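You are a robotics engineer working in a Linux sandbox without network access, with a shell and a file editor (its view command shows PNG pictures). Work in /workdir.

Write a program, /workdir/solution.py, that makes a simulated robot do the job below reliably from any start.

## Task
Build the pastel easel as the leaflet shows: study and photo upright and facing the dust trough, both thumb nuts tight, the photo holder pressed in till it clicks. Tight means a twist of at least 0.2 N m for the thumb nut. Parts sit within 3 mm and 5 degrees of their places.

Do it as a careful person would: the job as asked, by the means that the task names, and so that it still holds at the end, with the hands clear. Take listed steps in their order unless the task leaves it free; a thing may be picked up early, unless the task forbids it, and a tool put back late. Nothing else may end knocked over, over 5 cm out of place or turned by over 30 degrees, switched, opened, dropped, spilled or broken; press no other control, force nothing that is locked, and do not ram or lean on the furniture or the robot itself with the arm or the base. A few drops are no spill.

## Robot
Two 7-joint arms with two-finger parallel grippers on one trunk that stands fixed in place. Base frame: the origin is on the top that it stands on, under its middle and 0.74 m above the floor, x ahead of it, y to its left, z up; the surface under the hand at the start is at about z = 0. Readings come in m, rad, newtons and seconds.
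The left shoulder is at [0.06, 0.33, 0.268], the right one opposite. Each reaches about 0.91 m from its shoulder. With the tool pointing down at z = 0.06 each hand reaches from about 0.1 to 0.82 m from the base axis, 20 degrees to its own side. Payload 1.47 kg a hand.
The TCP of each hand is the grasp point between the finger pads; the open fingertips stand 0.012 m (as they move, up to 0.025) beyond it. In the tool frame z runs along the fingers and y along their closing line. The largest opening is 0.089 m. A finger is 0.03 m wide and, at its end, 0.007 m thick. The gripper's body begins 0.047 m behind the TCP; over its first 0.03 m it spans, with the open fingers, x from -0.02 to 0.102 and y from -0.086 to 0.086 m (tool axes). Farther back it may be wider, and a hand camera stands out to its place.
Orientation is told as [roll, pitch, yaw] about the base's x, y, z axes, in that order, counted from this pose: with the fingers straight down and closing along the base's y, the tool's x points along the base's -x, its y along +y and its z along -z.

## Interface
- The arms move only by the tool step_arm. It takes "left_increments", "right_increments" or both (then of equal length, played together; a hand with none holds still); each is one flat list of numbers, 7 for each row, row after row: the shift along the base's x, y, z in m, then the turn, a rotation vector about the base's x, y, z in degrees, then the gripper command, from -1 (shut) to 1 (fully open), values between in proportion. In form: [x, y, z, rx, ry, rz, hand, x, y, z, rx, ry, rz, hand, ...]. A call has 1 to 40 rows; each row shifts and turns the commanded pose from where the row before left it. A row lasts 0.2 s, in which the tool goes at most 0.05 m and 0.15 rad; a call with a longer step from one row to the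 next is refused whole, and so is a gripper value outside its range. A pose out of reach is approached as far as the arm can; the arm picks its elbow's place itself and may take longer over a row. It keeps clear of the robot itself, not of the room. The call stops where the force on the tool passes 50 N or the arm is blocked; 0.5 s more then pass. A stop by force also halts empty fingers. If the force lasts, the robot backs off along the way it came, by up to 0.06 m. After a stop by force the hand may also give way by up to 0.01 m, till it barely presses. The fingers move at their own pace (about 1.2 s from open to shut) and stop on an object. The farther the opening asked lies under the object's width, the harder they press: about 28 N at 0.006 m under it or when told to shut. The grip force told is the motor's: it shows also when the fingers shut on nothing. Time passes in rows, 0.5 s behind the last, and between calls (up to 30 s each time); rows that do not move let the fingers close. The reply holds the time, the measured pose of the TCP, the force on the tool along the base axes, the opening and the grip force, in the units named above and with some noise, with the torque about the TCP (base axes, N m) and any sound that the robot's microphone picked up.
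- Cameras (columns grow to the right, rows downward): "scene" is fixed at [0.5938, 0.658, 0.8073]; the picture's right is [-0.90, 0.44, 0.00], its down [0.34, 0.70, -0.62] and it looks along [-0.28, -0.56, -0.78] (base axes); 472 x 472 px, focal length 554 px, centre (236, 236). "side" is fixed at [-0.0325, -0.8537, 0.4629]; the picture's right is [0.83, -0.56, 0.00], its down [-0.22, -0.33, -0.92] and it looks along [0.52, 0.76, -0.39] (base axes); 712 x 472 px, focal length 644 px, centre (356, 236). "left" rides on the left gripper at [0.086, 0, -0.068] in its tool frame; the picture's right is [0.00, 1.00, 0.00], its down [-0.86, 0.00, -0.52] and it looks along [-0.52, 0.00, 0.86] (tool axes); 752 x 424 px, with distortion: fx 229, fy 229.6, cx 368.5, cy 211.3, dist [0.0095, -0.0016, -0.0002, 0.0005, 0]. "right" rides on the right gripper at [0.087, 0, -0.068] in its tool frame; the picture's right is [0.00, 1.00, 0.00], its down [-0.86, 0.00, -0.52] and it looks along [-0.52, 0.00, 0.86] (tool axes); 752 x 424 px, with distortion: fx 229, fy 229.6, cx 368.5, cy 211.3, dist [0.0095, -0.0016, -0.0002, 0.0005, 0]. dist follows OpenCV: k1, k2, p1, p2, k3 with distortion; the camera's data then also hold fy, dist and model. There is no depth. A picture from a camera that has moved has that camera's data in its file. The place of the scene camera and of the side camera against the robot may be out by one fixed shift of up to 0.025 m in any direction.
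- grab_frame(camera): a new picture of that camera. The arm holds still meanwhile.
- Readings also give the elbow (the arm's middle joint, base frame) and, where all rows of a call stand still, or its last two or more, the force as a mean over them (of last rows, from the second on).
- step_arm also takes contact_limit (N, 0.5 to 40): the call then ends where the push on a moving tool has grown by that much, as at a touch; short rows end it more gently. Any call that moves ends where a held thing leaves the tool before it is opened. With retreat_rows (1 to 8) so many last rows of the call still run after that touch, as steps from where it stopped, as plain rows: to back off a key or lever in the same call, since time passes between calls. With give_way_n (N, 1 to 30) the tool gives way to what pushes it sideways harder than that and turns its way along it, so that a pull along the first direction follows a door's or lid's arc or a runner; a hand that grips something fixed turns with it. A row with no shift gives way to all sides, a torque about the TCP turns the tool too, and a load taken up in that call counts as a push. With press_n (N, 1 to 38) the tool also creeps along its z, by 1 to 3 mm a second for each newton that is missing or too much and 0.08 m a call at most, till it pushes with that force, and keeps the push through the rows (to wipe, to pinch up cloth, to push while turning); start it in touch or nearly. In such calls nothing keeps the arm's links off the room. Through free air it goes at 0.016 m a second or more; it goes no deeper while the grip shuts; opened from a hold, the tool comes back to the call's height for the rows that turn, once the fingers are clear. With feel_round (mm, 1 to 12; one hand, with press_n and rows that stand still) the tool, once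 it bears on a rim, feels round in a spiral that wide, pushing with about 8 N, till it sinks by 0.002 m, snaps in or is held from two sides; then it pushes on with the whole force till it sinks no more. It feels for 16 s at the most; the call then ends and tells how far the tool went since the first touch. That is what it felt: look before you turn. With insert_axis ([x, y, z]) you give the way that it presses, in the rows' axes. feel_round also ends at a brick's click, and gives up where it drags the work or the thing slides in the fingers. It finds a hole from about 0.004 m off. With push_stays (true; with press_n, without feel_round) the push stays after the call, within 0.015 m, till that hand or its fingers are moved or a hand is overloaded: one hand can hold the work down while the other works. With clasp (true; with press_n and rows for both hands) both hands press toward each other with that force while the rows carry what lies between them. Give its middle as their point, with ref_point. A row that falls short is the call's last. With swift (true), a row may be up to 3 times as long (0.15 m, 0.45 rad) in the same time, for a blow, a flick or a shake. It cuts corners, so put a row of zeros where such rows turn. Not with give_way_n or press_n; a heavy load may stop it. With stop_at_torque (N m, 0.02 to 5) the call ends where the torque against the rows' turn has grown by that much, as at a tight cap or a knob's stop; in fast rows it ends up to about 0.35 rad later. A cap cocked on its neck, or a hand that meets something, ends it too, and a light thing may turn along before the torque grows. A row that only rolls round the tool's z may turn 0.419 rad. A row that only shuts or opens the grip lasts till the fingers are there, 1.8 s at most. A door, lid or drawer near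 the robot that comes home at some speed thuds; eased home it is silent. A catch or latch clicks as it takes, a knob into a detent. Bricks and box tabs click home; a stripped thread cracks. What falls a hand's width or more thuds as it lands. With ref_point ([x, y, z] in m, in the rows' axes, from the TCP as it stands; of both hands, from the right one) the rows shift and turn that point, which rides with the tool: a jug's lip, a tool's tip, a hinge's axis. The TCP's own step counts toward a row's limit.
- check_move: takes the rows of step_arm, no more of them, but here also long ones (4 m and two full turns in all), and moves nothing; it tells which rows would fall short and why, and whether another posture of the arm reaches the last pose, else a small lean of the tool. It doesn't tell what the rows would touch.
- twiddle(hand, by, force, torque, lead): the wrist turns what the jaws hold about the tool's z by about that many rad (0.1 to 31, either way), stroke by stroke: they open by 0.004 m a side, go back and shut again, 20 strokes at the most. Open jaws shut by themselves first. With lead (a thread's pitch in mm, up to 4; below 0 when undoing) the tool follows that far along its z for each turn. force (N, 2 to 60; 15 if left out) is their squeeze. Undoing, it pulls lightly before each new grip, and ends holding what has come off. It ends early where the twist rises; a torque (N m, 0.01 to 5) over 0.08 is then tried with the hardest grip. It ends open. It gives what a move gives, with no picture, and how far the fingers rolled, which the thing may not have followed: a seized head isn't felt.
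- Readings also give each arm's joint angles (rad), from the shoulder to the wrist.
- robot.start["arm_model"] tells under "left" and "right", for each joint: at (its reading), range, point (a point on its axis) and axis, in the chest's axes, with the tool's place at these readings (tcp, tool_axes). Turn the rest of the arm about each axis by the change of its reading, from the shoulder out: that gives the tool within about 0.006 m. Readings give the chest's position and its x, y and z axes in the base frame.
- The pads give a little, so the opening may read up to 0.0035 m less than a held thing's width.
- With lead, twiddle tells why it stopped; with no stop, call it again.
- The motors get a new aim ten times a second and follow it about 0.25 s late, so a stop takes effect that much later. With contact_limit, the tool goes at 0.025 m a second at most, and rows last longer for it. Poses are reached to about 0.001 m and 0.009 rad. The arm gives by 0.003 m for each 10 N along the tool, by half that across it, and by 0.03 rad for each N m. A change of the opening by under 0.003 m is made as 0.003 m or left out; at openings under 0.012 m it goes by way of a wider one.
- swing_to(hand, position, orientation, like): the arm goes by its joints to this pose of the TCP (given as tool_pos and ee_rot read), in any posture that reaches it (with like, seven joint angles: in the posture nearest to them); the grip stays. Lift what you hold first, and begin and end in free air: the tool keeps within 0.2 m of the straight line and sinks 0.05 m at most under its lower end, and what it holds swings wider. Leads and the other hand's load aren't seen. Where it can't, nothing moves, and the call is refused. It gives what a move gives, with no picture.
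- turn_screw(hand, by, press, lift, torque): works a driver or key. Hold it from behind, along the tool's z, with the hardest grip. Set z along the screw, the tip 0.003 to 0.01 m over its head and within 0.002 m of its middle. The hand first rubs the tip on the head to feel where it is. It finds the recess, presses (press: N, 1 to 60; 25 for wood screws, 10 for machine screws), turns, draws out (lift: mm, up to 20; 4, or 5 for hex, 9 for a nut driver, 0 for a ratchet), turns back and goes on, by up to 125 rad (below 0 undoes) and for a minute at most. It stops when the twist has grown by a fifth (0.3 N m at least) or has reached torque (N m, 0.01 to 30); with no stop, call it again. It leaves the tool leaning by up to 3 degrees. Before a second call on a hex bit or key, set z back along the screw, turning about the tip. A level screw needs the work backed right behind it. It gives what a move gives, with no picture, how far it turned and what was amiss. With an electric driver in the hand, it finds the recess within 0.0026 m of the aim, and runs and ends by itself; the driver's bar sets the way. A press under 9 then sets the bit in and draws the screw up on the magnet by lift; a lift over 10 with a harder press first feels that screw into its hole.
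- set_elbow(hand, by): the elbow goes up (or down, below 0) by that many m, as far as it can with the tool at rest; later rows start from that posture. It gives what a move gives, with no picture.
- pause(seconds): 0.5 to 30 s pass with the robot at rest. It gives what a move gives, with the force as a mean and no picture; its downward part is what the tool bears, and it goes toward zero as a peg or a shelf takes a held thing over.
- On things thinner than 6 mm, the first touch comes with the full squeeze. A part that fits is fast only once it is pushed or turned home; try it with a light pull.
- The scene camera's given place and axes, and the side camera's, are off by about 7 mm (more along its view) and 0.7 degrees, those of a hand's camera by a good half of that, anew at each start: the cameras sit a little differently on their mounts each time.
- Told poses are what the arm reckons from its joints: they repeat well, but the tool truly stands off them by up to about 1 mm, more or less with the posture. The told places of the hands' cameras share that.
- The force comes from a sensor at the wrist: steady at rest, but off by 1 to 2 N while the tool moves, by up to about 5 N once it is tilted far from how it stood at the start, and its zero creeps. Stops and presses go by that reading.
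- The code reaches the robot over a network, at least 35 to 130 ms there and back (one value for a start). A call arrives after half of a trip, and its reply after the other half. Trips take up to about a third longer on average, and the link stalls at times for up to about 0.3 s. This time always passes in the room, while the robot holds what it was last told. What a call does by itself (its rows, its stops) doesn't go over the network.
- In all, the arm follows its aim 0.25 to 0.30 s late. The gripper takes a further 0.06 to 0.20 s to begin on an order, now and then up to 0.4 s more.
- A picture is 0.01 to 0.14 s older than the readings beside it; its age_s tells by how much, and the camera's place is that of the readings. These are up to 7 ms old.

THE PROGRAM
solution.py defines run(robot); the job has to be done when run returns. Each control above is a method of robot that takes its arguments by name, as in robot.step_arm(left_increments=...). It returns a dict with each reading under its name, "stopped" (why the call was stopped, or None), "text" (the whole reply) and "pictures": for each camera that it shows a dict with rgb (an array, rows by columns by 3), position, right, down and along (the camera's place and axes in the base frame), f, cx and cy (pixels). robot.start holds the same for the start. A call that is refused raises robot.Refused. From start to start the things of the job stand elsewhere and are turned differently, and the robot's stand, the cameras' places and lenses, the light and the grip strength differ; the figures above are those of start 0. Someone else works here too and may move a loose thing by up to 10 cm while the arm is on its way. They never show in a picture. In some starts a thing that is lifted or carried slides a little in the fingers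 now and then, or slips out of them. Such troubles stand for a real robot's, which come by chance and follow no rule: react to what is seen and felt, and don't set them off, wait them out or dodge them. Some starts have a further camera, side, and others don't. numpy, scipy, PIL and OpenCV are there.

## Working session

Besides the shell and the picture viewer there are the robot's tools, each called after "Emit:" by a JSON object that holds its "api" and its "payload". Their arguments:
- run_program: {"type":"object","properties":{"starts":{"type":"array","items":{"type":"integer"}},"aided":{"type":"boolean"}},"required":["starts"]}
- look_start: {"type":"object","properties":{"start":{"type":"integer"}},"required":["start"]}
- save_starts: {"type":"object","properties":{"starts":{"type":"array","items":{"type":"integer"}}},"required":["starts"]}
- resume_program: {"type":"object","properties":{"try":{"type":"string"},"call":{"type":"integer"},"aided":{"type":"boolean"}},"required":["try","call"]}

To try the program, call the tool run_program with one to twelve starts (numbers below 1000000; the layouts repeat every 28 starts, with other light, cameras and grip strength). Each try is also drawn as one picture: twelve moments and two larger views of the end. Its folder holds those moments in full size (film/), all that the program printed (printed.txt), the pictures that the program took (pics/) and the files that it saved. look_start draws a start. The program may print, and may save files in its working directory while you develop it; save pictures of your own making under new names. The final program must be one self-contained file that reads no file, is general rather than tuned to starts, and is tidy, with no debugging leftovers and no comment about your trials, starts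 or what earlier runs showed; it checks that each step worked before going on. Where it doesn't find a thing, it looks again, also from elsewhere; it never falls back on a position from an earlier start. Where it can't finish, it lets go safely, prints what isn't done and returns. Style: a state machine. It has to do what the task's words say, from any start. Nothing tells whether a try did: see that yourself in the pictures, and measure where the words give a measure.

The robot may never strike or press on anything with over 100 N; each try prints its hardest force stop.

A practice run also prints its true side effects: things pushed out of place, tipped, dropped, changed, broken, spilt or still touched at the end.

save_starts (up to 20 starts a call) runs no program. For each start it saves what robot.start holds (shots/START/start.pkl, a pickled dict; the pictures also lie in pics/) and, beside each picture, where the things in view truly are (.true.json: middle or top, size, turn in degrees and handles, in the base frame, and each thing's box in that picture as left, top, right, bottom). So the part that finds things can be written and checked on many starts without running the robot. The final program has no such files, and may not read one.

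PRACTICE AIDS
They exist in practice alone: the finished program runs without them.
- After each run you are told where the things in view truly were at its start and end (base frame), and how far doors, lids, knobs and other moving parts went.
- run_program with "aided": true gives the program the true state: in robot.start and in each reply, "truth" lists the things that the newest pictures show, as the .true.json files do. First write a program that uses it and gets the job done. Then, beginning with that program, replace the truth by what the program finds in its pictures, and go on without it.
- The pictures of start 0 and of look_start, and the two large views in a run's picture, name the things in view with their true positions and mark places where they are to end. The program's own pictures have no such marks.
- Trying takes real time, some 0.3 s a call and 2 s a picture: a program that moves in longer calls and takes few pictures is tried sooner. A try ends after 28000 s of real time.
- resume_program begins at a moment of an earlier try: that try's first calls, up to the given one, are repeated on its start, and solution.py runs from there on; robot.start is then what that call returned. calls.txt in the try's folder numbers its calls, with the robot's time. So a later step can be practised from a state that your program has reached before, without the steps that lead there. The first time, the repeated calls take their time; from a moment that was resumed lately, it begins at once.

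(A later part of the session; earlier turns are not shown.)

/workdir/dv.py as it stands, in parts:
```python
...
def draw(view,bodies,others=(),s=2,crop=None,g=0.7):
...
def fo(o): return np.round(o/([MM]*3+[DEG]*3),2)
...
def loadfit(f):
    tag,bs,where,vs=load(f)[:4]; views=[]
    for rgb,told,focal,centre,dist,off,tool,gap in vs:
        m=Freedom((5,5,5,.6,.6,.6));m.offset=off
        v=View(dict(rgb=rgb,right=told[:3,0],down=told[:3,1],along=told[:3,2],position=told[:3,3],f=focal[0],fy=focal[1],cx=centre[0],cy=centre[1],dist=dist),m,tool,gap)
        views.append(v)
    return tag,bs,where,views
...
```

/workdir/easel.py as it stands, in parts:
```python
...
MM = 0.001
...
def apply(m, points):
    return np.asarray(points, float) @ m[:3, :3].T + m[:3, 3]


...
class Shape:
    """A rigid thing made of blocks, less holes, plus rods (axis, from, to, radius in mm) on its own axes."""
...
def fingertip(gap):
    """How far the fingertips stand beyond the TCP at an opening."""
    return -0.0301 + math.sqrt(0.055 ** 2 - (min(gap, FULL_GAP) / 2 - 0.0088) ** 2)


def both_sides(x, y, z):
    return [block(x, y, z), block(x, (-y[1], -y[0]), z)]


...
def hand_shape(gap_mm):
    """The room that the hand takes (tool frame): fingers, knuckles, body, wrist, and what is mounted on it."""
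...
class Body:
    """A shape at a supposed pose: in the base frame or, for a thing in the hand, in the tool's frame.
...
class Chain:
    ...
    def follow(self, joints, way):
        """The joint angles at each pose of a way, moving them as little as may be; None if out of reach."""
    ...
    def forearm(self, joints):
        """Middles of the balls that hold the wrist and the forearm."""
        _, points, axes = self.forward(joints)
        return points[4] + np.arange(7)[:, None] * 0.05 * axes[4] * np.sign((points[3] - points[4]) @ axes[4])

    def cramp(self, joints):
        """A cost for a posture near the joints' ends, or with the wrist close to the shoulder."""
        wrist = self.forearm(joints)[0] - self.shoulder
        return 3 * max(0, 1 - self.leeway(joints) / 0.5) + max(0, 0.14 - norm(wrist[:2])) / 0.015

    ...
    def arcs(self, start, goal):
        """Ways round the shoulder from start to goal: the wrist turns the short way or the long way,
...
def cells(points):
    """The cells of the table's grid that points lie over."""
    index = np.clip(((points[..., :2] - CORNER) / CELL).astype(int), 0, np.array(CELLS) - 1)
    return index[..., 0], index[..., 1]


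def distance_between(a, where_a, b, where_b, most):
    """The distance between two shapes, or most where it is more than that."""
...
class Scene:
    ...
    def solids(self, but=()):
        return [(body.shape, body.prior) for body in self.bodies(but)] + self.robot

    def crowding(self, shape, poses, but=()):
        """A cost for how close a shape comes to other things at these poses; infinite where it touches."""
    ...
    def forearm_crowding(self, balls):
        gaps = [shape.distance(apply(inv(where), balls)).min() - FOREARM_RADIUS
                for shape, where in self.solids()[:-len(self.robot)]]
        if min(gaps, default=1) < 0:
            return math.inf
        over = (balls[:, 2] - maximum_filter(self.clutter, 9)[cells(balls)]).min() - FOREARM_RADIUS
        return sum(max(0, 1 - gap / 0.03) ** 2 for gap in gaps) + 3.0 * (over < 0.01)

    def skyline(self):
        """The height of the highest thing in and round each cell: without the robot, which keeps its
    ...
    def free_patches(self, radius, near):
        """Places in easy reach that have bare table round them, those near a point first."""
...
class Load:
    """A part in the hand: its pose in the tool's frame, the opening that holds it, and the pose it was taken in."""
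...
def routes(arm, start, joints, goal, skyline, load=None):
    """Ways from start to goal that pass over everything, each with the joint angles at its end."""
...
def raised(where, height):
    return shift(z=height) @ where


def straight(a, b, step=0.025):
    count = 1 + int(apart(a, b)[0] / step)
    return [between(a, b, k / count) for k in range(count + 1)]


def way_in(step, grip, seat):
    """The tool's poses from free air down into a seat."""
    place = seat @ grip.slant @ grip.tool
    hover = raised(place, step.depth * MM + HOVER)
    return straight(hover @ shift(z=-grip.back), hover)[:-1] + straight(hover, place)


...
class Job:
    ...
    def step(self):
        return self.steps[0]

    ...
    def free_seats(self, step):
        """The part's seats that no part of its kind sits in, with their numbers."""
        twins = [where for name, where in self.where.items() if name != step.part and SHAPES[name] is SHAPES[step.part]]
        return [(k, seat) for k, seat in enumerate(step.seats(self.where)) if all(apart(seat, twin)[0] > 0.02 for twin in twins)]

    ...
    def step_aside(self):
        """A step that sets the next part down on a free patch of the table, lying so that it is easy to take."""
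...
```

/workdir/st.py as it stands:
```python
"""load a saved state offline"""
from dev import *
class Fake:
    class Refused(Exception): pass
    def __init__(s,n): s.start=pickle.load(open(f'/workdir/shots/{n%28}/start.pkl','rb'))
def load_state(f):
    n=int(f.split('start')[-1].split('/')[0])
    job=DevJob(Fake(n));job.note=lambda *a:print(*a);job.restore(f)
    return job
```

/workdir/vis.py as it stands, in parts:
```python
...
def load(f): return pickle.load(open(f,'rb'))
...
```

View /workdir/runs/020_start12/film.png

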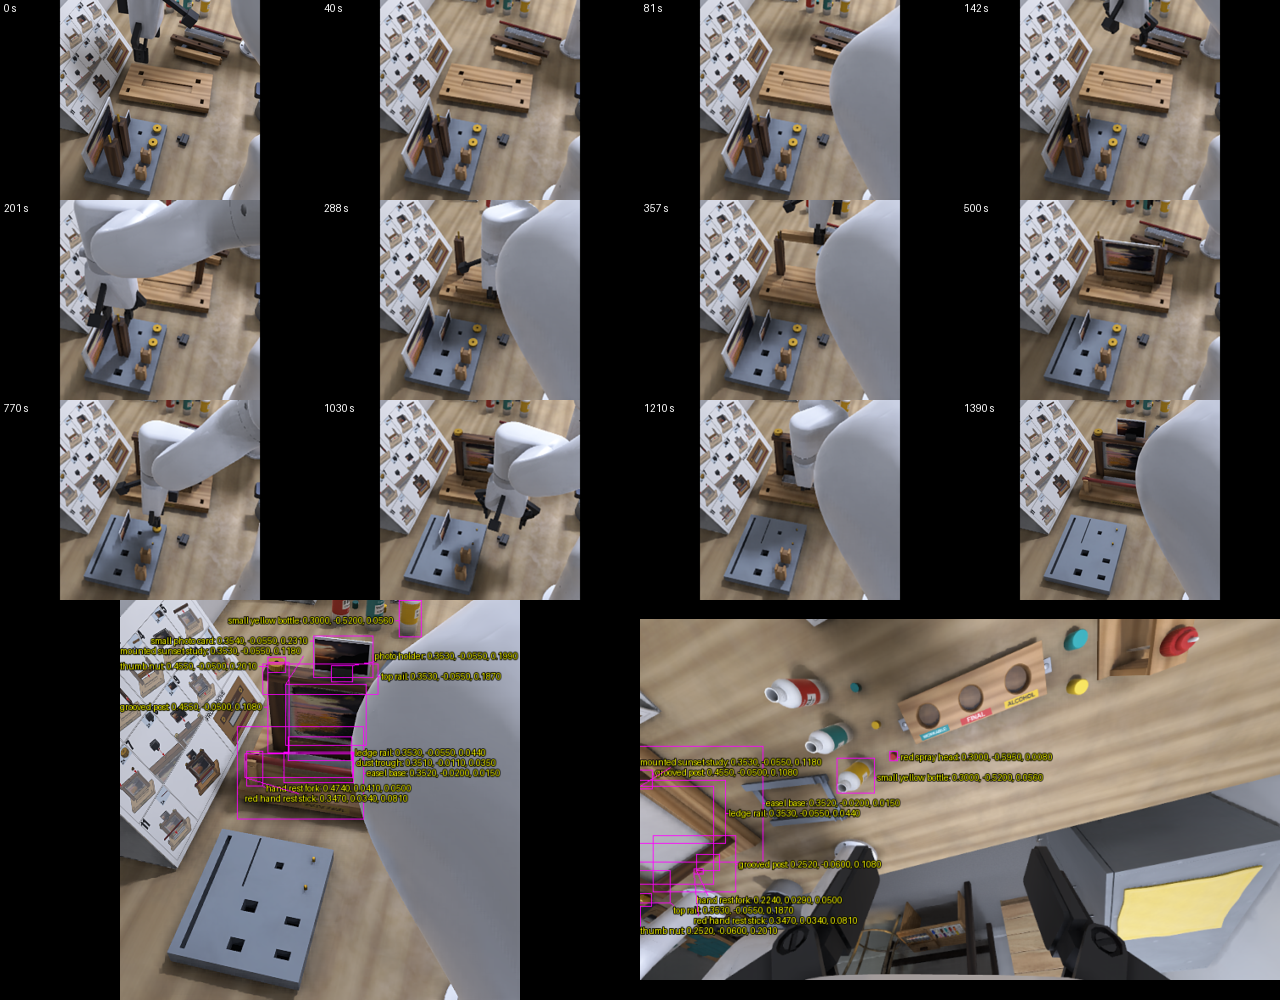

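```bash
cd /workdir && cat > why2.py <<'E'
"""why2.py RUN:START:CALL  - why the planner finds no way"""
import sys,glob
from st import *
def gaps(scene,hand,poses,but):
    names=[n for n in scene.where if n not in but]+['trunk','colL','colR']
    g={n:min(distance_between(hand,p,*s,0.02) for p in poses) for n,s in zip(names,scene.solids(but))}
    pts=np.concatenate([apply(p,hand.coarse) for p in poses])
    g['table']=pts[:,2].min();g['clut']=(pts[:,2]-scene.clutter[cells(pts)])[scene.clutter[cells(pts)]>0].min(initial=1)
    return ' '.join(f'{n}:{v*1000:.0f}' for n,v in g.items() if v<0.008 and(n!='table' or v<0.001))
def state(a):
    r,s,c=a.split(':');f=glob.glob(f'runs/{r}_start{s}/states/{int(c):04d}_*')[0];job=load_state(f)
    for arm in job.rig.arms:
        q=arm.joints;ok=None
        start=arm.pose
        for arc in arm.chain.arcs(start,arm.aim):
            p=arm.chain.follow(q,arc)
            if p and (ok is None or arm.chain.cramp(p[-1])<arm.chain.cramp(ok)): ok=p[-1]
        job.rig.reading=dict(job.rig.reading);job.rig.reading[f'{arm.side}_joint angles']=ok
    return job
def explain(job,step,part,n=12):
    sc=job.scene;sky=sc.skyline();k=0
    for i,grip in enumerate(step.grips):
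        hand,pick=hand_shape(round(grip.opening/MM)),job.where[part]@grip.tool
        if pick[2,2]>-0.4: continue
        k+=1
        if k>n: break
        c=sc.crowding(hand,straight(raised(pick,0.2),pick),[part])
        print(i,'pick',round(c,1),gaps(sc,hand,straight(raised(pick,0.2),pick),[part]))
        if c==math.inf: continue
        for j,seat in job.free_seats(step)[:int(os.environ.get('NS',2))]:
            way=way_in(step,grip,seat);o=[]
            for arm in job.rig.arms:
                fetch=next(routes(arm,arm.aim,arm.joints,pick,sky),None)
                carry=fetch and next(routes(arm,pick,fetch[1],way[0],sky,Load(part,inv(grip.tool))),None)
                enter=carry and arm.chain.follow(carry[1],way)
                o.append('nofetch' if not fetch else 'nocarry' if not carry else 'noenter' if not enter else ' '.join(f'{arm.chain.cramp(j):.1f}/{sc.forearm_crowding(arm.chain.forearm(j)):.1f}' for j in (fetch[1],carry[1],enter[-1])))
            print('   seat',j,gaps(sc,hand,way,[part]),o)
if __name__=='__main__':
  for a in sys.argv[1:]:
    job=state(a);part=job.step.part
    print('---',a,part,'base',fmt(job.where['base']),'part',fmt(job.where[part]))
    explain(job,job.step,part)
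    if os.environ.get('ASIDE'):
        m=apply(job.where[part],SHAPES[part].middle)
        print('patches',[p.round(2) for p in itertools.islice(job.scene.free_patches(SHAPES[part].radius,m),3)])
        a=job.step_aside();print('spots',[x[:2,3].round(2) for x in a.seats(0)])
        if os.environ['ASIDE']=='2': explain(job,a,part,60)
E
ASIDE=1 python why2.py 020:16:387 020:22:325 020:21:689 020:24:257 020:12:431; ./lg 020 12 '== PLAN holder' | grep -v '^  *[a-z]* *[12]\? *sup\|fit [0-9]'| head -24
```

```text
--- 020:16:387 holder base [266.7  84.8  -1.6] [-0.02  0.08 18.5 ] part [202.8 458.9   7.5] [ 91.95  -0.79 -81.42]
0 pick inf colL:-6 table:-10
1 pick inf colL:-6 table:1
2 pick inf colL:-0 table:1
3 pick inf colL:-0 table:1
patches [array([0.48, 0.54]), array([ 0.37, -0.07]), array([ 0.23, -0.14])]
spots [array([0.49, 0.54]), array([0.48, 0.52]), array([ 0.38, -0.07]), array([ 0.36, -0.06]), array([ 0.24, -0.13]), array([ 0.21, -0.14])]
--- 020:22:325 holder base [270.4 125.6  -3.3] [  -0.12   -0.22 -162.1 ] part [527.5 331.8   4.8] [ 91.48   0.49 -89.99]
0 pick inf stand:-13 photo:-10 table:-12
1 pick inf photo:-10 table:-1
2 pick inf stand:-3 photo:-9 table:-1
3 pick inf photo:5 table:-1
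patches [array([0.5 , 0.54]), array([ 0.46, -0.01]), array([0.46, 0.25])]
spots [array([0.51, 0.53]), array([0.48, 0.54]), array([ 0.47, -0.01]), array([0.46, 0.01]), array([0.48, 0.24]), array([0.46, 0.23])]
--- 020:21:689 holder base [353.2  45.1  -5. ] [ -0.07   0.03 -74.24] part [359.  487.5   3.1] [ 88.52  -0.48 -12.91]
0 pick inf stand:-12 fork 1:-20 fork 2:-11 table:-5
1 pick inf stand:-9 fork 1:-20 fork 2:-11 table:-1
2 pick inf stand:-12 fork 1:-20 fork 2:-6 table:-1
3 pick inf stand:-12 fork 1:-17 fork 2:-7 table:-1
patches [array([0.23, 0.53]), array([0.46, 0.54]), array([0.23, 0.38])]
spots [array([0.22, 0.51]), array([0.21, 0.53]), array([0.46, 0.55]), array([0.45, 0.52]), array([0.23, 0.39]), array([0.23, 0.36])]
--- 020:24:257 rail base [254.4  95.5  -4.2] [   0.16   -0.05 -165.56] part [457.6 132.   -3.1] [ 0.85 -0.14 93.22]
0 pick inf table:-0 clut:-51
1 pick inf table:-0 clut:-51
patches []
spots []
--- 020:12:431 holder base [352.2 -20.7  -0.7] [   0.05    0.07 -177.28] part [274.8 169.    8. ] [ 92.67   0.33 -96.81]
0 pick inf table:-12
1 pick 0.0 
   seat 0 rail:3 ['nofetch', '0.0/0.0 0.0/0.0 0.0/0.0']
   seat 1 rail:3 ['nofetch', '0.0/0.0 0.0/0.0 0.0/0.0']
2 pick 0.0 
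   seat 0 rail:2 ['nofetch', '0.0/0.0 0.0/0.0 0.0/0.0']
   seat 1 rail:2 ['nofetch', '0.0/0.0 0.0/0.0 0.0/0.0']
3 pick 0.0 
   seat 0 rail:2 ['nofetch', '0.0/0.0 0.0/0.0 0.0/0.0']
   seat 1 rail:2 ['nofetch', '0.0/0.0 0.0/0.0 0.0/0.0']
patches [array([0.23, 0.43]), array([0.38, 0.47]), array([0.23, 0.27])]
spots [array([0.21, 0.43]), array([0.22, 0.41]), array([0.39, 0.46]), array([0.36, 0.47]), array([0.23, 0.28]), array([0.22, 0.25])]
[955] == PLAN holder call 431
[955] plan holder 4.08 left 1 0
[955] == APPROACH holder call 431
[959] UNWIND
[962] SETBACK APPROACH there is no way to the pose
[962] == RECOVER holder call 436
[964] == SEARCH holder call 438
[977] == PLAN holder call 447
[980] SETBACK PLAN there is no way to hold the holder
[980] == RECOVER holder call 448
[986] == SEARCH holder call 450
[1002] == PLAN holder call 459
[1002] SETBACK PLAN there is no way to hold the holder
[1002] == RECOVER holder call 459
[1008] == SEARCH holder call 461
[1024] == PLAN holder call 470
[1024] plan holder 0.14 left 0 2
[1024] == APPROACH holder call 470
[1034] == GRASP holder call 476
[1041] shut 0.032 [ 0.1 -0.2  1.6] 28.0
[1043] == SET_DOWN holder call 482
[1052]    touch [ 0.1 -2.1 -0.5] [0.1 0.1 0.1] [0.1 0.4 1.6] [-0.04  0.    0.02] 0.032
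[1054] == PLAN holder call 487
[1054] plan holder 1.47 left 3 0
```

```bash
cd /workdir && cat > t_z.py <<'E'
import sys,glob
from st import *
from dv import loadfit
for s in sys.argv[2:]:
    d=f'runs/{sys.argv[1]}_start{s}'
    z=[]
    for f in sorted(glob.glob(d+'/states/*_PLAN.pkl')):
        st=pickle.load(open(f,'rb'));z.append(st['where']['base'][2,3]/MM)
    print(s,'base z',np.round(z[:14],1),[ (a,fo(st['arms'][a][1].offset)) for a in('left','right')])
E
python t_z.py 020 12 13 14 15 16 17 18 19 20 21 22 24; grep -h -A1 'found\|fit [4-5] ' runs/020_start21/log.txt | grep -v '^--' | head -16 | cut -c1-170
```

```text
12 base z [ 0.1 -0.3 -0.8 -0.6 -0.4  0.4 -0.4 -0.7 -0.7 -0.7 -0.7 -0.7 -0.2  0.4] [('left', array([ 2.03,  0.9 , -8.65,  0.08,  0.08, -0.01])), ('right', array([ 1.76, -3.9 , -2.61,  0.28, -0.19, -0.14]))]
13 base z [1.2 0.9 0.9 0.5 0.4 1.6 0.9 0.2 0.7 0.7 0.7 0.8 1.1 0.5] [('left', array([1.59, 1.26, 1.91, 0.13, 0.2 , 0.08])), ('right', array([ 3.77, -1.59, -8.  , -0.1 ,  0.04, -0.1 ]))]
14 base z [-0.9 -1.5 -1.1 -1.7 -1.3 -0.9 -1.4 -0.8 -0.5 -0.7 -1.1 -0.7 -1. ] [('left', array([ 2.28, -1.06,  4.31, -0.14,  0.05,  0.01])), ('right', array([ 0.31, -0.6 , -1.57, -0.2 , -0.28, -0.2 ]))]
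15 base z [-0.6 -1.2 -0.7 -0.7 -0.5 -0.7 -1.2 -1.4 -1.3 -0.9 -0.1 -1.1 -0.7] [('left', array([ 2.16,  0.02,  0.84,  0.05, -0.19, -0.19])), ('right', array([ 0.1 ,  1.66,  1.8 , -0.32,  0.34,  0.19]))]
16 base z [-1.2 -1.9 -1.7 -1.7 -1.7 -1.  -1.7 -1.6 -1.6 -1.6 -1.6 -1.6 -1.6 -1.6] [('left', array([-1.96,  0.95,  1.16, -0.37,  0.17,  0.12])), ('right', array([-4.28, -0.47,  0.73,  0.28, -0.5 , -0.17]))]
17 base z [-0.3 -0.5 -0.7 -0.8 -0.6 -0.1 -0.7 -0.3 -0.3 -0.2 -0.7 -0.7 -0.7 -0.8] [('left', array([ 1.63,  2.84,  3.73, -0.11, -0.11, -0.14])), ('right', array([ 3.56, -0.38,  3.49, -0.36,  0.21,  0.05]))]
18 base z [-2.7 -2.8 -3.  -3.  -2.7 -2.4 -2.8] [('left', array([-1.09,  2.77, -1.31,  0.14, -0.01,  0.02])), ('right', array([-1.25, -3.41, -0.6 ,  0.04, -0.05,  0.01]))]
19 base z [-0.4 -0.4 -0.9 -0.9 -0.6  0.2 -0.8 -0.6 -0.6 -0.6 -0.6 -0.6 -0.6 -0.6] [('left', array([ 2.97,  0.56,  0.53, -0.1 ,  0.19,  0.05])), ('right', array([ 1.46, -0.24, -0.73,  0.11,  0.22,  0.1 ]))]
20 base z [-0.1 -0.8 -0.5 -1.1 -0.6 -0.3 -0.6] [('left', array([-0.64,  0.05, -2.56, -0.16,  0.23,  0.08])), ('right', array([-1.26, -2.29,  2.28, -0.26, -0.17, -0.06]))]
21 base z [-4.1 -4.6 -4.5 -5.1 -4.6 -4.4 -4.3 -5.  -5.  -5.  -5.  -5.  -5. ] [('left', array([ 1.22,  5.17, 10.09, -0.09,  0.08,  0.08])), ('right', array([-2.05,  0.8 , -0.86, -0.07, -0.05,  0.  ]))]
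22 base z [-2.6 -2.6 -3.4 -3.3 -3.5 -2.3 -3.2 -3.3 -3.3 -3.3 -3.3 -3.3 -3.3 -3.3] [('left', array([ 1.92, -1.96, -6.62,  0.06, -0.11, -0.14])), ('right', array([ 0.03, -0.06, -2.66, -0.04,  0.44,  0.27]))]
24 base z [-3.5 -4.  -4.4 -4.4 -4.3 -4.2 -4.2 -4.2 -4.2 -4.2 -4.2 -4.2 -4.2 -4.2] [('left', array([-2.03,  0.08, -1.75, -0.44,  0.21,  0.21])), ('right', array([-2.05, -3.95,  0.39,  0.11,  0.17,  0.13]))]
[80]   found base fit 2 sup 0.59 seen True [355.7  44.4  -4.2] [  0.02  -0.11 -74.74] err [ 2.1  1.  -4.2] yaw 0.3 tilt 0.1/0
[80]   found stand fit 3 sup 0.50 seen True [386.1 331.3  -0.1] [  0.04  -0.06 -89.72] err [ 8.9 -1.  -4.1] yaw 0.3 tilt 0.1/0
[104]   fit 4 
       base    sup 0.94 n 782 [0.93 0.95 0.94] off [-2.2 -1.5 -0.  -0.  -0.  -0.1] err [-0.2 -0.3 -4.2] yaw 0.2 tilt 0.1/0
[129]   fit 5 
       base    sup 0.88 n 749 [0.88 0.89 0.87] off [ 0.3 -0.2  0.   0.   0.   0.6] err [-0.3  0.4 -4.1] yaw 0.8 tilt 0.1/0
[129]   found stand fit 6 sup 0.82 seen True [384.6 339.9  -3.2] [  0.17   0.07 -89.68] err [ 0.3  0.5 -7.2] yaw 0.3 tilt 0.2/0
[129]   found stick fit 7 sup 0.86 seen True [ 431.7 -362.7   13.7] [0.46 0.15 3.07] err [-0.4 -0.2 -4.3] yaw 0.1 tilt 0.5/13
[129]   found trough fit 8 sup 0.82 seen True [ 428.8 -305.3    8.2] [ 1.49 -0.07  3.2 ] err [-0.1  0.9 -3.8] yaw 0.2 tilt 1.5/0
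[129]   found rail fit 9 sup 0.87 seen True [ 425.  -245.4    8. ] [ 0.84 -0.05  3.08] err [-0.5  0.2 -4. ] yaw 0.1 tilt 0.8/0
[129]   found ledge fit 10 sup 0.86 seen True [ 323.8 -192.4    4.4] [-0.44 -5.8   4.28] err [-0.8 -0.4 -4.7] yaw -0.7 tilt 5.8/5
[129]   found rest fit 11 sup 0.71 seen True [ 426.  -265.    -4.1] [-0.35  0.41 93.08] err [-8.6  3.  -7.1] yaw 0.1 tilt 0.5/0
[129]   found holder fit 12 sup 0.42 seen False [481.  371.8   1.6] [-2.84 -0.43 91.98] err [137.6  82.3  10.1] yaw -73.0 tilt 2.9/90
[129] == PLAN post 1 call 80
[979]   found holder fit 59 sup 0.37 seen False [410.8 237.9  42.5] [  95.49   88.69 -155.28] err [223.1 -28.7  34.5] yaw 39.7 tilt 90.1/90
[979]   fit 59 
```

```bash
cd /workdir && cat plantest.py; F='^  *[a-z]* *[12]\? *sup\|fit [0-9]'; ./lg 020 17 '== PLAN trough' | grep -v "^  *\(post\|nut\|ledge\|study\|rail\|holder\|photo\|base\)\|fit [0-9]* *$" | head -64 | cut -c1-190
```

```text
import sys,time
from dev import *
class Fake:
    class Refused(Exception): pass
    def __init__(s,n): s.start=pickle.load(open(f'/workdir/shots/{n}/start.pkl','rb'))
class J(Job):
    def note(s,*a): s.out.append(f'{a[1]}:{a[2]}{a[3][0]}{a[4]}')
def parked(job,arm):
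    r=next(routes(arm,arm.aim,arm.joints,hand_pose((0.3,0.74*arm.sign,0.36),arm.sign*200*DEG),job.scene.skyline()))
    arm.aim=r[0][-1];job.rig.reading[arm.side+'_joint angles']=r[1]
for n in map(int,sys.argv[1:]):
    job=J(Fake(n));job.out=[];t=truth_all(n);t0=time.time()
    job.where.update(fill(truth_where(t)));job.scene.clutter=truth_clutter(t)
    for a in job.rig.arms: parked(job,a)
    while job.steps:
        try: job.plan();seat=job.seat
        except Setback as e:
            job.out.append('!!'+job.step.part); job.choice=Plan(None,None,0 if '2' not in job.step.part else -1);seat=job.seat
        if job.step.depth==0: job.out.append(str(seat[:2,3].round(2)))
        job.where[job.step.part]=seat;job.steps.pop(0)
    print(n,' '.join(job.out),f'{time.time()-t0:.0f}s',flush=True)
[1061] == PLAN trough call 469
[1063] plan trough 6.49 right 12 1
[1063] == APPROACH trough call 470
[1063] UNWIND
       trough  sup 0.65 n 197 [0.76 0.55] off [ 0.1  0.8 -0.7  7.7 -0.   0.9] err [ 0.   2.8 -1.2] yaw 0.2 tilt 13.5/0
[1083] == GRASP trough call 480
[1092] shut 0.0048 [-1.7 -0.6  5.8] 25.4
[1094] SETBACK GRASP the trough has left the fingers
[1094] == RECOVER trough call 486
[1097] == SEARCH trough call 488
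[1112]   found trough fit 75 sup 0.68 seen True [ 336.  -374.7    2.2] [-1.89  0.34  1.04] err [0.2 0.2 2.2] yaw 0.0 tilt 1.9/0
       trough  sup 0.68 n 262 [0.68 0.9  0.59] off [ 0.6 -0.5 -6.2 -1.8 -4.7  1.1] err [0.2 0.2 2.2] yaw 0.0 tilt 1.9/0
[1112] == PLAN trough call 497
[1112] plan trough 2.5 right 12 1
[1112] == APPROACH trough call 497
       trough  sup 0.64 n 211 [0.63 0.66] off [-0.   3.1 -2.1 12.6 -2.4 -0.1] err [0.  2.8 0. ] yaw -0.2 tilt 10.9/0
[1120] == GRASP trough call 503
[1128] shut 0.004 [-1.4 -0.9  5.2] 25.9
[1130] SETBACK GRASP the trough has left the fingers
[1130] == RECOVER trough call 509
[1133] == SEARCH trough call 511
[1146]   found trough fit 77 sup 0.71 seen True [ 333.4 -355.     1.4] [3.76 0.42 4.4 ] err [-0.7 -1.1  1.4] yaw 0.4 tilt 3.8/0
       trough  sup 0.71 n 302 [0.59 0.85 0.69] off [-0.4  0.2 -7.   3.8 -4.6  0.5] err [-0.7 -1.1  1.4] yaw 0.4 tilt 3.8/0
[1146] == PLAN trough call 520
[1146] plan trough 2.5 right 12 1
[1146] == APPROACH trough call 520
       trough  sup 0.77 n 171 [0.71 0.86] off [-0.4 -0.  -2.7 -2.8 -0.9 -0.3] err [-0.7  1.2 -1.3] yaw 0.1 tilt 1.0/0
[1155] == GRASP trough call 526
[1163] shut 0.0028 [0.3 0.1 0.2] 24.5
[1165] == AIM trough call 532
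[1174]    slide [ 0.8 13.6 -1.5] gain 0.06 of 0.72 
      *trough  sup 0.65 n  51  off [ 0.3  0.1  0.2  0.  -0.1  0. ] err [ 0.  -0.  -2.2] yaw -0.3 tilt 11.1/11
[1177]    slide [ 0.8 13.6 -1.5] gain 0.02 of 0.71 
      *trough  sup 0.49 n  41  off [ 0.3 -0.1  0.2  0.  -0.1 -0. ] err [ 0.4 -0.4 -1.6] yaw 0.2 tilt 11.1/11
[1177] == INSERT trough call 538
[1178]    aim 0.0 0.0 [-0.1 -1.6  7.9] [ 0.   0.1 -0. ] [ 0.3 -0.3 -0.5] [0.02 0.06 0.02] 0.0028
[1181]    free [ 0.4 -0.7 -1.5] [ 0.   0.1 -0. ] [ 0.4  0.2 -0.7] [-0.05  0.07  0.02] 0.0028
[1181]    slide [ 0.8 -1.6 -0.5] gain 0.00 of 0.85 
[1182]    touch [ 0.3 -0.4 -1.7] [ 0.1 -0.1  0.1] [ 0.7 -0.2 -0.2] [0.   0.16 0.03] 0.0028
[1182] == SETTLE trough call 542
[1185]    settled [-0.   3.1  0.5] [0.  0.  0.1] [ 0.2  0.8 -0.4] [0.01 0.07 0.02] 0.0028
[1185] == RELEASE trough call 544
[1189] == CHECK trough call 546
       trough  sup 0.00 n   0  off [0. 0. 0. 0. 0. 0.] err [0.  0.6 0.6] yaw 0.2 tilt 0.2/0
[1194] CHECK trough 0.0 [ 0.1  1.7 -0.5] [-0.  -0.1  0. ]
       trough  sup 0.00 n   0  off [0. 0. 0. 0. 0. 0.] err [-0.2  0.7  0.2] yaw 0.3 tilt 0.2/0
[1197] CHECK trough 0.0 [ 0.2  1.4 -0.8] [-0.1 -0.1  0.2]
[1197] SETBACK CHECK the trough is not in its place
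[1197] == RECOVER trough call 552
[1200] == SEARCH trough call 554
[1214]   found trough fit 85 sup 0.90 seen True [231.8  30.8  24.8] [ 3.67 -0.02  5.24] err [-0.2 -0.1  0.7] yaw 0.2 tilt 3.7/0
       trough  sup 0.90 n 135 [0.87 0.96 0.95] off [ 0.5 -0.2  0.5  3.5 -0.1 -0.1] err [-0.2 -0.1  0.7] yaw 0.2 tilt 3.7/0
[1214] == PLAN trough call 563
[1214] SETBACK PLAN there is no way to hold the trough
[1214] == RECOVER trough call 563
[1221] == SEARCH trough call 565
[1237]   found trough fit 86 sup 0.85 seen True [231.9  31.2  24.1] [ 3.1  -0.66  4.91] err [-0.6  0.2  0.1] yaw -0.1 tilt 3.2/0
       trough  sup 0.85 n 159 [0.97 0.84 0.85] off [-1.  -0.4 -3.9  3.1 -0.6  1.2] err [-0.6  0.2  0.1] yaw -0.1 tilt 3.2/0
[1237] == PLAN trough call 574
[1237] SETBACK PLAN there is no way to hold the trough
[1237] == RECOVER trough call 574
[1244] == SEARCH trough call 576
[1260]   found trough fit 87 sup 0.90 seen True [231.7  30.7  24.5] [3.07 0.38 5.15] err [-0.2 -0.   0.5] yaw 0.1 tilt 3.1/0
       trough  sup 0.90 n 159 [0.98 0.87 0.93] off [-0.  -0.4  0.4 -0.   1.   0.2] err [-0.2 -0.   0.5] yaw 0.1 tilt 3.1/0
```

```bash
cd /workdir && G='^  *\(post\|nut\|ledge\|study\|rail\|photo\|base\)\|fit [0-9]* *$'; ./lg 020 19 '== PLAN holder' | grep -v "$G" | head -34 | cut -c1-170; echo; ./lg 020 12 '== APPROACH ledge' | grep -v '^  *\(base\)\|fit [0-9]* *$' | head -84 | cut -c1-130 | grep -v 'aim '
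```

```text
[865] == PLAN holder call 331
[865] plan holder 3.46 left 1 1
[865] == APPROACH holder call 331
       holder  sup 0.83 n 118 [0.8  0.86] off [ 0.5  0.5 -0.2  0.  -0.2  0.6] err [ 0.4 -0.6 -0.4] yaw 0.3 tilt 91.5/90
[875] == GRASP holder call 337
[884] shut 0.0321 [ 0.3 -1.2  0.1] 27.7
[886] == AIM holder call 343
[886]    HEARD ['heard: thud']
[886]    STOPPED stopped in row 9 (left hand): the held thing left the tool; the commanded pose is now the measured one
[888] SETBACK AIM the holder has left the fingers
[888] == RECOVER holder call 345
[892] == SEARCH holder call 347
[907]   found holder fit 56 sup 0.80 seen True [510.  156.6   6.2] [ 89.01  -0.08 144.32] err [ 1.1 -0.4 -1.5] yaw 0.3 tilt 89.0/90
       holder  sup 0.80 n 187 [0.76 0.85 0.  ] off [ 1.6 -2.1 -1.5 -1.  -0.1  2.9] err [ 1.1 -0.4 -1.5] yaw 0.3 tilt 89.0/90
[907] == PLAN holder call 356
[907] plan holder 5.04 left 1 0
[907] == APPROACH holder call 356
       holder  sup 0.85 n 171 [0.79 0.89] off [-0.2  0.9 -0.1  0.5 -1.  -1.5] err [-0.3  0.1 -1.6] yaw -1.2 tilt 89.6/90
[918] == GRASP holder call 362
[933] SETBACK GRASP stopped in row 12 (left hand): TOUCH
[933] == RECOVER holder call 367
[935] == SEARCH holder call 369
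[949]   found holder fit 58 sup 0.77 seen True [509.9 155.9   6.3] [ 89.51   0.22 144.33] err [ 0.1 -0.6 -1.6] yaw 0.3 tilt 89.5/90
       holder  sup 0.77 n 280 [0.71 0.76 0.86] off [-0.   1.2 -1.6 -0.5  0.2  2.9] err [ 0.1 -0.6 -1.6] yaw 0.3 tilt 89.5/90
[949] == PLAN holder call 378
[949] plan holder 5.0 left 1 1
[949] == APPROACH holder call 378
       holder  sup 0.81 n 149 [0.77 0.84] off [-0.1  0.6 -0.  -0.   1.   0.5] err [ 0.   0.4 -1.6] yaw 0.8 tilt 89.5/90
[964] == GRASP holder call 385
[979] SETBACK GRASP stopped in row 15 (left hand): TOUCH
[979] == RECOVER holder call 390
[982] == SEARCH holder call 392
[995]   found holder fit 60 sup 0.78 seen True [509.9 155.9   6.4] [ 90.49  -0.17 143.9 ] err [ 0.1 -0.6 -1.8] yaw -0.1 tilt 90.5/90
       holder  sup 0.78 n 292 [0.72 0.76 0.85] off [ 0.2  0.8 -1.8  0.5 -0.2  2.5] err [ 0.1 -0.6 -1.8] yaw -0.1 tilt 90.5/90

[238] == APPROACH ledge call 141
       ledge   sup 0.81 n 186 [0.81 0.82] off [-0.3  0.6  0.   1.  -0.2 -0.2] err [-0.9  1.5 -0.8] yaw 0.3 tilt 0.7/0
[257] == GRASP ledge call 149
[264] shut 0.022 [-0.5 -0.5  0.5] 27.8
[266] == AIM ledge call 155
[274]    slide [  0.   -1.6 -15. ] gain 0.10 of 0.48 SLID
[274] == SQUARE ledge call 159
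[281]    touch [ 1.5 89.7  0. ] [-0.1 -0.   0.2] [-0.2 -0.4  0.9] [0.04 0.11 0.02] 0.022
[284] shut 0.022 [-0.2  0.   0.2] 28.1
[284]    squared [-3.1  0.   0. ]
      *ledge   sup 0.00 n   0  off [0. 0. 0. 0. 0. 0.] err [-4.6  0.2 -0.7] yaw -0.1 tilt 0.1/0
[288] shut 0.022 [-0.3 -0.3  0.2] 27.6
[288]    squared [-0.7  0.   0. ]
      *ledge   sup 0.00 n   0  off [0. 0. 0. 0. 0. 0.] err [-5.3  0.7 -0.7] yaw 0.0 tilt 0.1/0
[290] == AIM ledge call 171
[294]    slide [  0.   -1.6 -13.5] gain 0.05 of 0.53 
      *ledge   sup 0.48 n  51  off [0.1 0.6 0.1 0.  0.1 0. ] err [-5.  -0.3 -1.1] yaw -0.0 tilt 0.1/0
       post 1  sup 0.00 n   0  off [0. 0. 0. 0. 0. 0.] err [ 0.1  0.3 -0.5] yaw -1.3 tilt 0.4/0 
       post 2  sup 0.00 n   0  off [0. 0. 0. 0. 0. 0.] err [ 1.1  0.3 -0.2] yaw 1.9 tilt 0.3/0
[297]    slide [ 0.  12.8 18.5] gain 0.05 of 0.44 
      *ledge   sup 0.36 n  46  off [ 0.2  0.4  0.2  0.   0.1 -0.2] err [-4.5  0.  -0.8] yaw 0.2 tilt 0.1/0
       post 1  sup 0.00 n   0  off [0. 0. 0. 0. 0. 0.] err [-0.3  0.2 -0.2] yaw -1.2 tilt 0.4/0 
       post 2  sup 0.00 n   0  off [0. 0. 0. 0. 0. 0.] err [-0.4  0.3  0.1] yaw 1.9 tilt 0.3/0
[297] == INSERT ledge call 177
[300]    touch [  0.4  -0.8 148.7] [-0.1 -0.2  0.1] [-0.4 -0.2  0.4] [ 0.02 -0.09  0.01] 0.022
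[301]    slide [ -1.6  -1.6 -16. ] gain 0.00 of 0.49 
[304]    touch [ -1.2   0.2 149.2] [-0.1 -0.1  0.1] [ 0.  -0.3 -0.4] [0.04 0.02 0.01] 0.022
[305]    slide [-1.6 -1.6 -1. ] gain 0.00 of 0.53 
[308]    touch [  2.1  -0.1 149. ] [-0.1 -0.5 -0. ] [-0.4 -0.3  0.1] [ 0.04 -0.08  0.01] 0.022
[309]    slide [-0.8 -1.6  0. ] gain 0.00 of 0.49 
[312]    touch [ -0.4   1.2 149. ] [ 0.3 -0.1 -0.1] [ 0.   0.  -0.3] [ 0.01 -0.02  0.02] 0.022
[313]    slide [-1.6 -1.6 -0.5] gain 0.00 of 0.46 
[316]    touch [ -0.6  -1.3 148.9] [ 0.  -0.1 -0.2] [ 0.1 -0.2  0. ] [ 0.04 -0.05  0.03] 0.022
[317]    slide [-1.6 -1.6 -0.5] gain 0.00 of 0.49 
[320]    touch [  1.8   1.3 148.9] [ 0.  -0.3 -0.2] [-0.5 -0.4  0.2] [ 0.02 -0.12 -0.02] 0.022
[321]    slide [ 0.8  0.8 -4. ] gain 0.00 of 0.44 
[324]    touch [  1.1  -1.  148.7] [ 0.  -0.4 -0.2] [-0.4 -0.4  0.8] [ 0.02 -0.15 -0.01] 0.022
[325]    slide [-1.6 -1.6 -0.5] gain 0.00 of 0.53 
[325] SETBACK INSERT the ledge does not go in
[325] == RECOVER ledge call 205
[328] == SQUARE ledge call 206
[335]    touch [ 0.5 89.5 -1.1] [0.1 0.  0.3] [-0.4 -0.2  0.3] [ 0.   -0.14 -0.01] 0.022
[338] shut 0.022 [-0.4 -0.6  0.3] 27.9
[338]    squared [-0.4  0.   0. ]
      *ledge   sup 0.00 n   0  off [0. 0. 0. 0. 0. 0.] err [-4.5  0.3  0.1] yaw 0.1 tilt 0.1/0
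[340] == AIM ledge call 214
[344]    slide [-0.8 -1.6  2.5] gain 0.05 of 0.55 
      *ledge   sup 0.53 n  50  off [ 0.1  0.7  0.3  0.   0.1 -0. ] err [-4.3 -0.3  0.1] yaw 0.1 tilt 0.2/0
       post 1  sup 0.00 n   0  off [0. 0. 0. 0. 0. 0.] err [-0.2  0.4 -0.3] yaw -1.2 tilt 0.5/0 
       post 2  sup 0.00 n   0  off [0. 0. 0. 0. 0. 0.] err [0.7 0.5 0. ] yaw 1.9 tilt 0.3/0
[347]    slide [ 0.  -1.6  3.5] gain 0.05 of 0.48 
      *ledge   sup 0.40 n  52  off [-0.   0.6  0.   0.  -0.  -0. ] err [-4.5 -0.3  0. ] yaw 0.2 tilt 0.1/0
       post 1  sup 0.00 n   0  off [0. 0. 0. 0. 0. 0.] err [-0.4  0.3 -0.1] yaw -1.2 tilt 0.5/0 
       post 2  sup 0.00 n   0  off [0. 0. 0. 0. 0. 0.] err [0.5 0.6 0.2] yaw 1.9 tilt 0.3/0
[347] == INSERT ledge call 220
[351]    touch [  0.7   1.  149.8] [ 0.  -0.2 -0. ] [-0.4 -0.2  0.3] [ 0.03 -0.1   0.  ] 0.022
[351]    slide [-1.6 -1.6 -1. ] gain 0.00 of 0.48 
[354]    touch [ -1.1   1.1 149.3] [ 0.  -0.3 -0.1] [-0.5 -0.4  0.7] [ 0.02 -0.15 -0.02] 0.022
[355]    slide [-1.6 -1.6 -0.5] gain 0.00 of 0.50 
[358]    touch [ -2.   -1.1 149.5] [ 0.  -0.2  0. ] [-0.4 -0.2 -0.1] [ 0.05 -0.07  0.01] 0.022
[359]    slide [-0.8 -1.6 -1. ] gain 0.00 of 0.51 
[362]    touch [  0.9   2.8 149.7] [ 0.  -0.2  0. ] [-0.5 -0.2  0.3] [ 0.03 -0.09  0.02] 0.022
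[363]    slide [ 0.8  0.8 -4.5] gain 0.02 of 0.49 
[366]    touch [  0.7  -1.9 149.4] [ 0.  -0.3 -0. ] [-0.3 -0.4  0.4] [ 0.05 -0.1   0.  ] 0.022
[367]    slide [-0.8 -1.6 -1. ] gain 0.00 of 0.51 
[370]    touch [  2.9   1.7 149.5] [-0.1 -0.3 -0. ] [-0.4  0.  -0.1] [ 0.01 -0.09  0.01] 0.022
[371]    slide [-0.8 -1.6  0. ] gain 0.00 of 0.52 
[374]    touch [  2.   -1.6 150.1] [-0.2  0.1 -0.1] [-0.4 -0.2 -0.1] [ 0.03 -0.06  0.01] 0.022
[374]    slide [ -0.8  -1.6 -15.5] gain 0.01 of 0.49 
[374] SETBACK INSERT the ledge does not go in
```

```bash
cd /workdir && cat showfit.py; grep -B1 '\*ledge' runs/020_start12/log.txt | grep fit | head -12 | tr '\n' ' '; grep -A22 '^.374. SETBACK' runs/020_start12/log.txt | cut -c1-130 | grep -v 'post\|base'
```

```text
import sys
from dv import *
ims=[]
for a in sys.argv[1:]:
    r,s,n=a.split(':')
    tag,bs,where,views=loadfit(f'runs/{r}_start{s}/fits/{int(n):03d}.pkl')
    for v in views:
        bodies=[Body(SHAPES[t],b[1],held=b[2]) for t,b in zip(tag,bs)]
        ims.append(draw(v,bodies,s=3 if len(bs)==1 else 1,crop=40 if len(bs)==1 else None))
sheet(ims,min(len(ims),3))
[284]   fit 26  [288]   fit 27  [294]   fit 28  [297]   fit 30  [338]   fit 32  [344]   fit 33  [347]   fit 35  [388]   fit 37  [394]   fit 38  [397]   fit 40  [374] SETBACK INSERT the ledge does not go in
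[374] == RECOVER ledge call 248
[377] == SQUARE ledge call 249
[384]    touch [ 0.3 89.2  0.3] [0.1 0.1 0.3] [ 0.1 -0.1  0.7] [-0.01  0.1   0.02] 0.022
[388] shut 0.022 [-0.3 -0.3  0.3] 28.0
[388]    squared [0.2 0.  0. ]
[388]   fit 37 
      *ledge   sup 0.00 n   0  off [0. 0. 0. 0. 0. 0.] err [-4.   0.8  0.2] yaw 0.3 tilt 0.1/0
[390] == AIM ledge call 257
[394]    slide [-0.8 -1.6  3.5] gain 0.00 of 0.54 
[394]   fit 38 
      *ledge   sup 0.59 n  50  off [ 0.1  0.5  0.3  0.   0.1 -0.1] err [-4.3 -0.  -0. ] yaw 0.3 tilt 0.1/0
[394]   fit 39 
[397]    slide [ 0.   3.2 -1. ] gain 0.00 of 0.48 
[397]   fit 40 
      *ledge   sup 0.44 n  48  off [ 0.1  0.4  0.2  0.   0.  -0.1] err [-4.1  0.1 -0.4] yaw 0.3 tilt 0.2/0
[397]   fit 41 
```

```bash
cd /workdir && python showfit.py 020:12:26 020:12:28 020:12:30 020:19:56; grep -n 'def sheet' -A8 vis.py
```

```text
20:def sheet(ims,cols,out='tmp/a.png'):
21-    h=max(i.shape[0] for i in ims);w=max(i.shape[1] for i in ims)
22-    ims=[cv2.copyMakeBorder(np.ascontiguousarray(i),0,h-i.shape[0],0,w-i.shape[1],cv2.BORDER_CONSTANT) for i in ims]
23-    while len(ims)%cols: ims.append(np.zeros_like(ims[0]))
24-    cv2.imwrite(out,np.vstack([np.hstack(ims[i:i+cols]) for i in range(0,len(ims),cols)]))
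25-def up(im,s): return cv2.resize(np.ascontiguousarray(im),None,fx=s,fy=s,interpolation=cv2.INTER_CUBIC)
```

View /workdir/tmp/a.png

```text
read_image /workdir/tmp/a.png failed: ret.returncode=1, ret.stderr=b'convert: the picture is 6768x2544 pixels; each side may be at most 4096\n'
```

```bash
cd /workdir && cat >> vis.py <<'E'
_sheet=sheet
def sheet(ims,cols,out='tmp/a.png',most=1500):
    _sheet(ims,cols,out);im=cv2.imread(out);s=most/max(im.shape[:2])
    if s<1: cv2.imwrite(out,cv2.resize(im,None,fx=s,fy=s,interpolation=cv2.INTER_AREA))
E
sed -i 's/sheet(ims,min(len(ims),3))/sheet(ims,min(len(ims),2))/' showfit.py; python showfit.py 020:12:26 020:12:28 020:12:30 020:12:25
```

```text
(no output)
```

View /workdir/tmp/a.png

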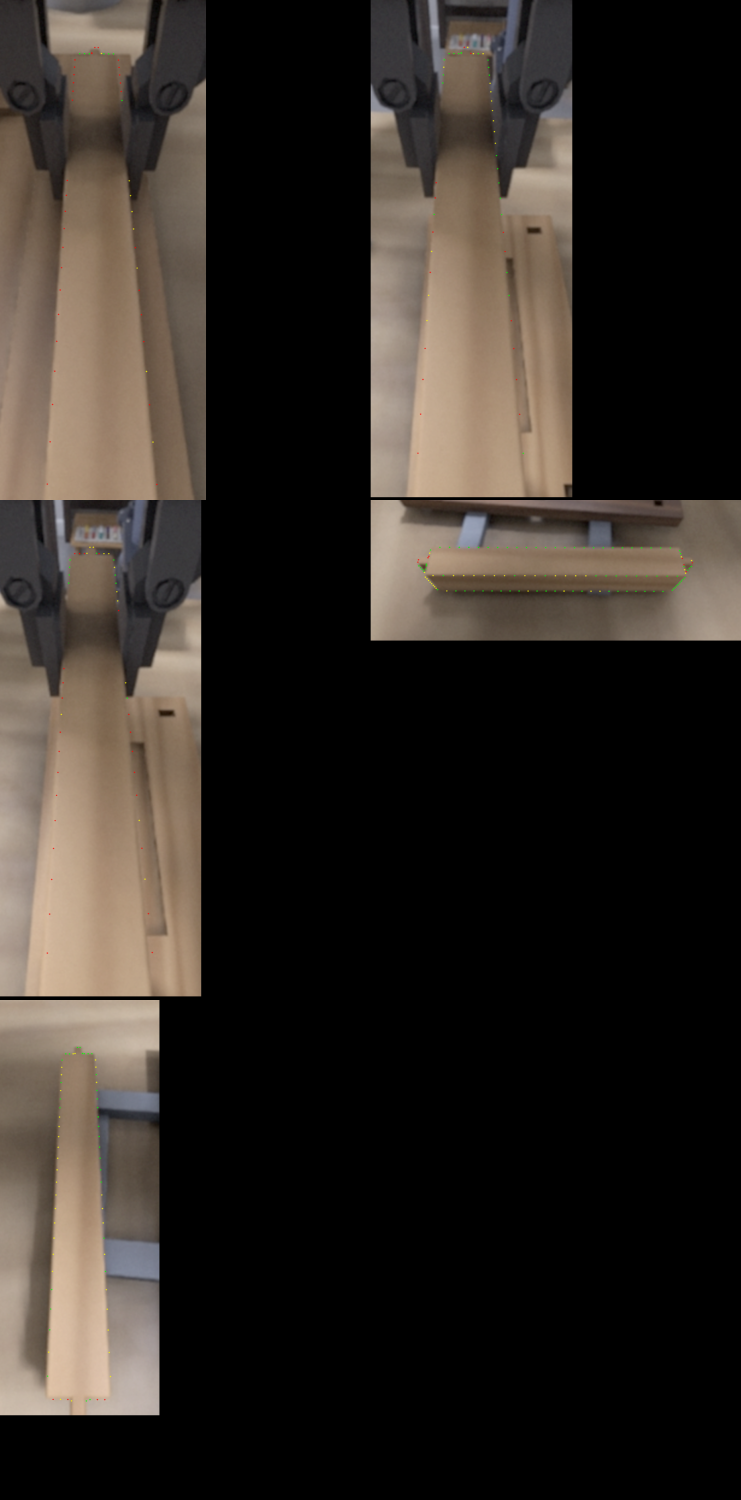

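```bash
cd /workdir && grep -A1 'fit [45] ' runs/020_start12/log.txt | cut -c1-150; cat > t_fing.py <<'E'
from dv import *
ims=[]
for s,n in ((12,4),(15,4)):
    v=loadfit(f'runs/020_start{s}/fits/{n:03d}.pkl')[3][0]
    g,tip=v.gap/2/MM,fingertip(v.gap)/MM
    sh=Shape(both_sides(30,(g,g+7),(tip-30,tip)))
    v.fingers=None
    im=draw(v,[Body(sh,np.eye(4),held=True)],s=4,crop=45,g=0.45)
    ims.append(im)
sheet(ims,1)
E
python t_fing.py
```

```text
[98]   fit 4 
       base    sup 0.84 n 773 [0.88 0.84 0.81] off [-1.5  2.2 -0.  -0.   0.   0. ] err [ 0.6 -0.2  0.1] yaw -0.0 tilt 0.1/0
[124]   fit 5 
       base    sup 0.89 n 836 [0.93 0.86 0.89] off [-0.1 -0.  -0.   0.  -0.  -0.1] err [-0.5 -0.3  0.1] yaw -0.1 tilt 0.1/0
```

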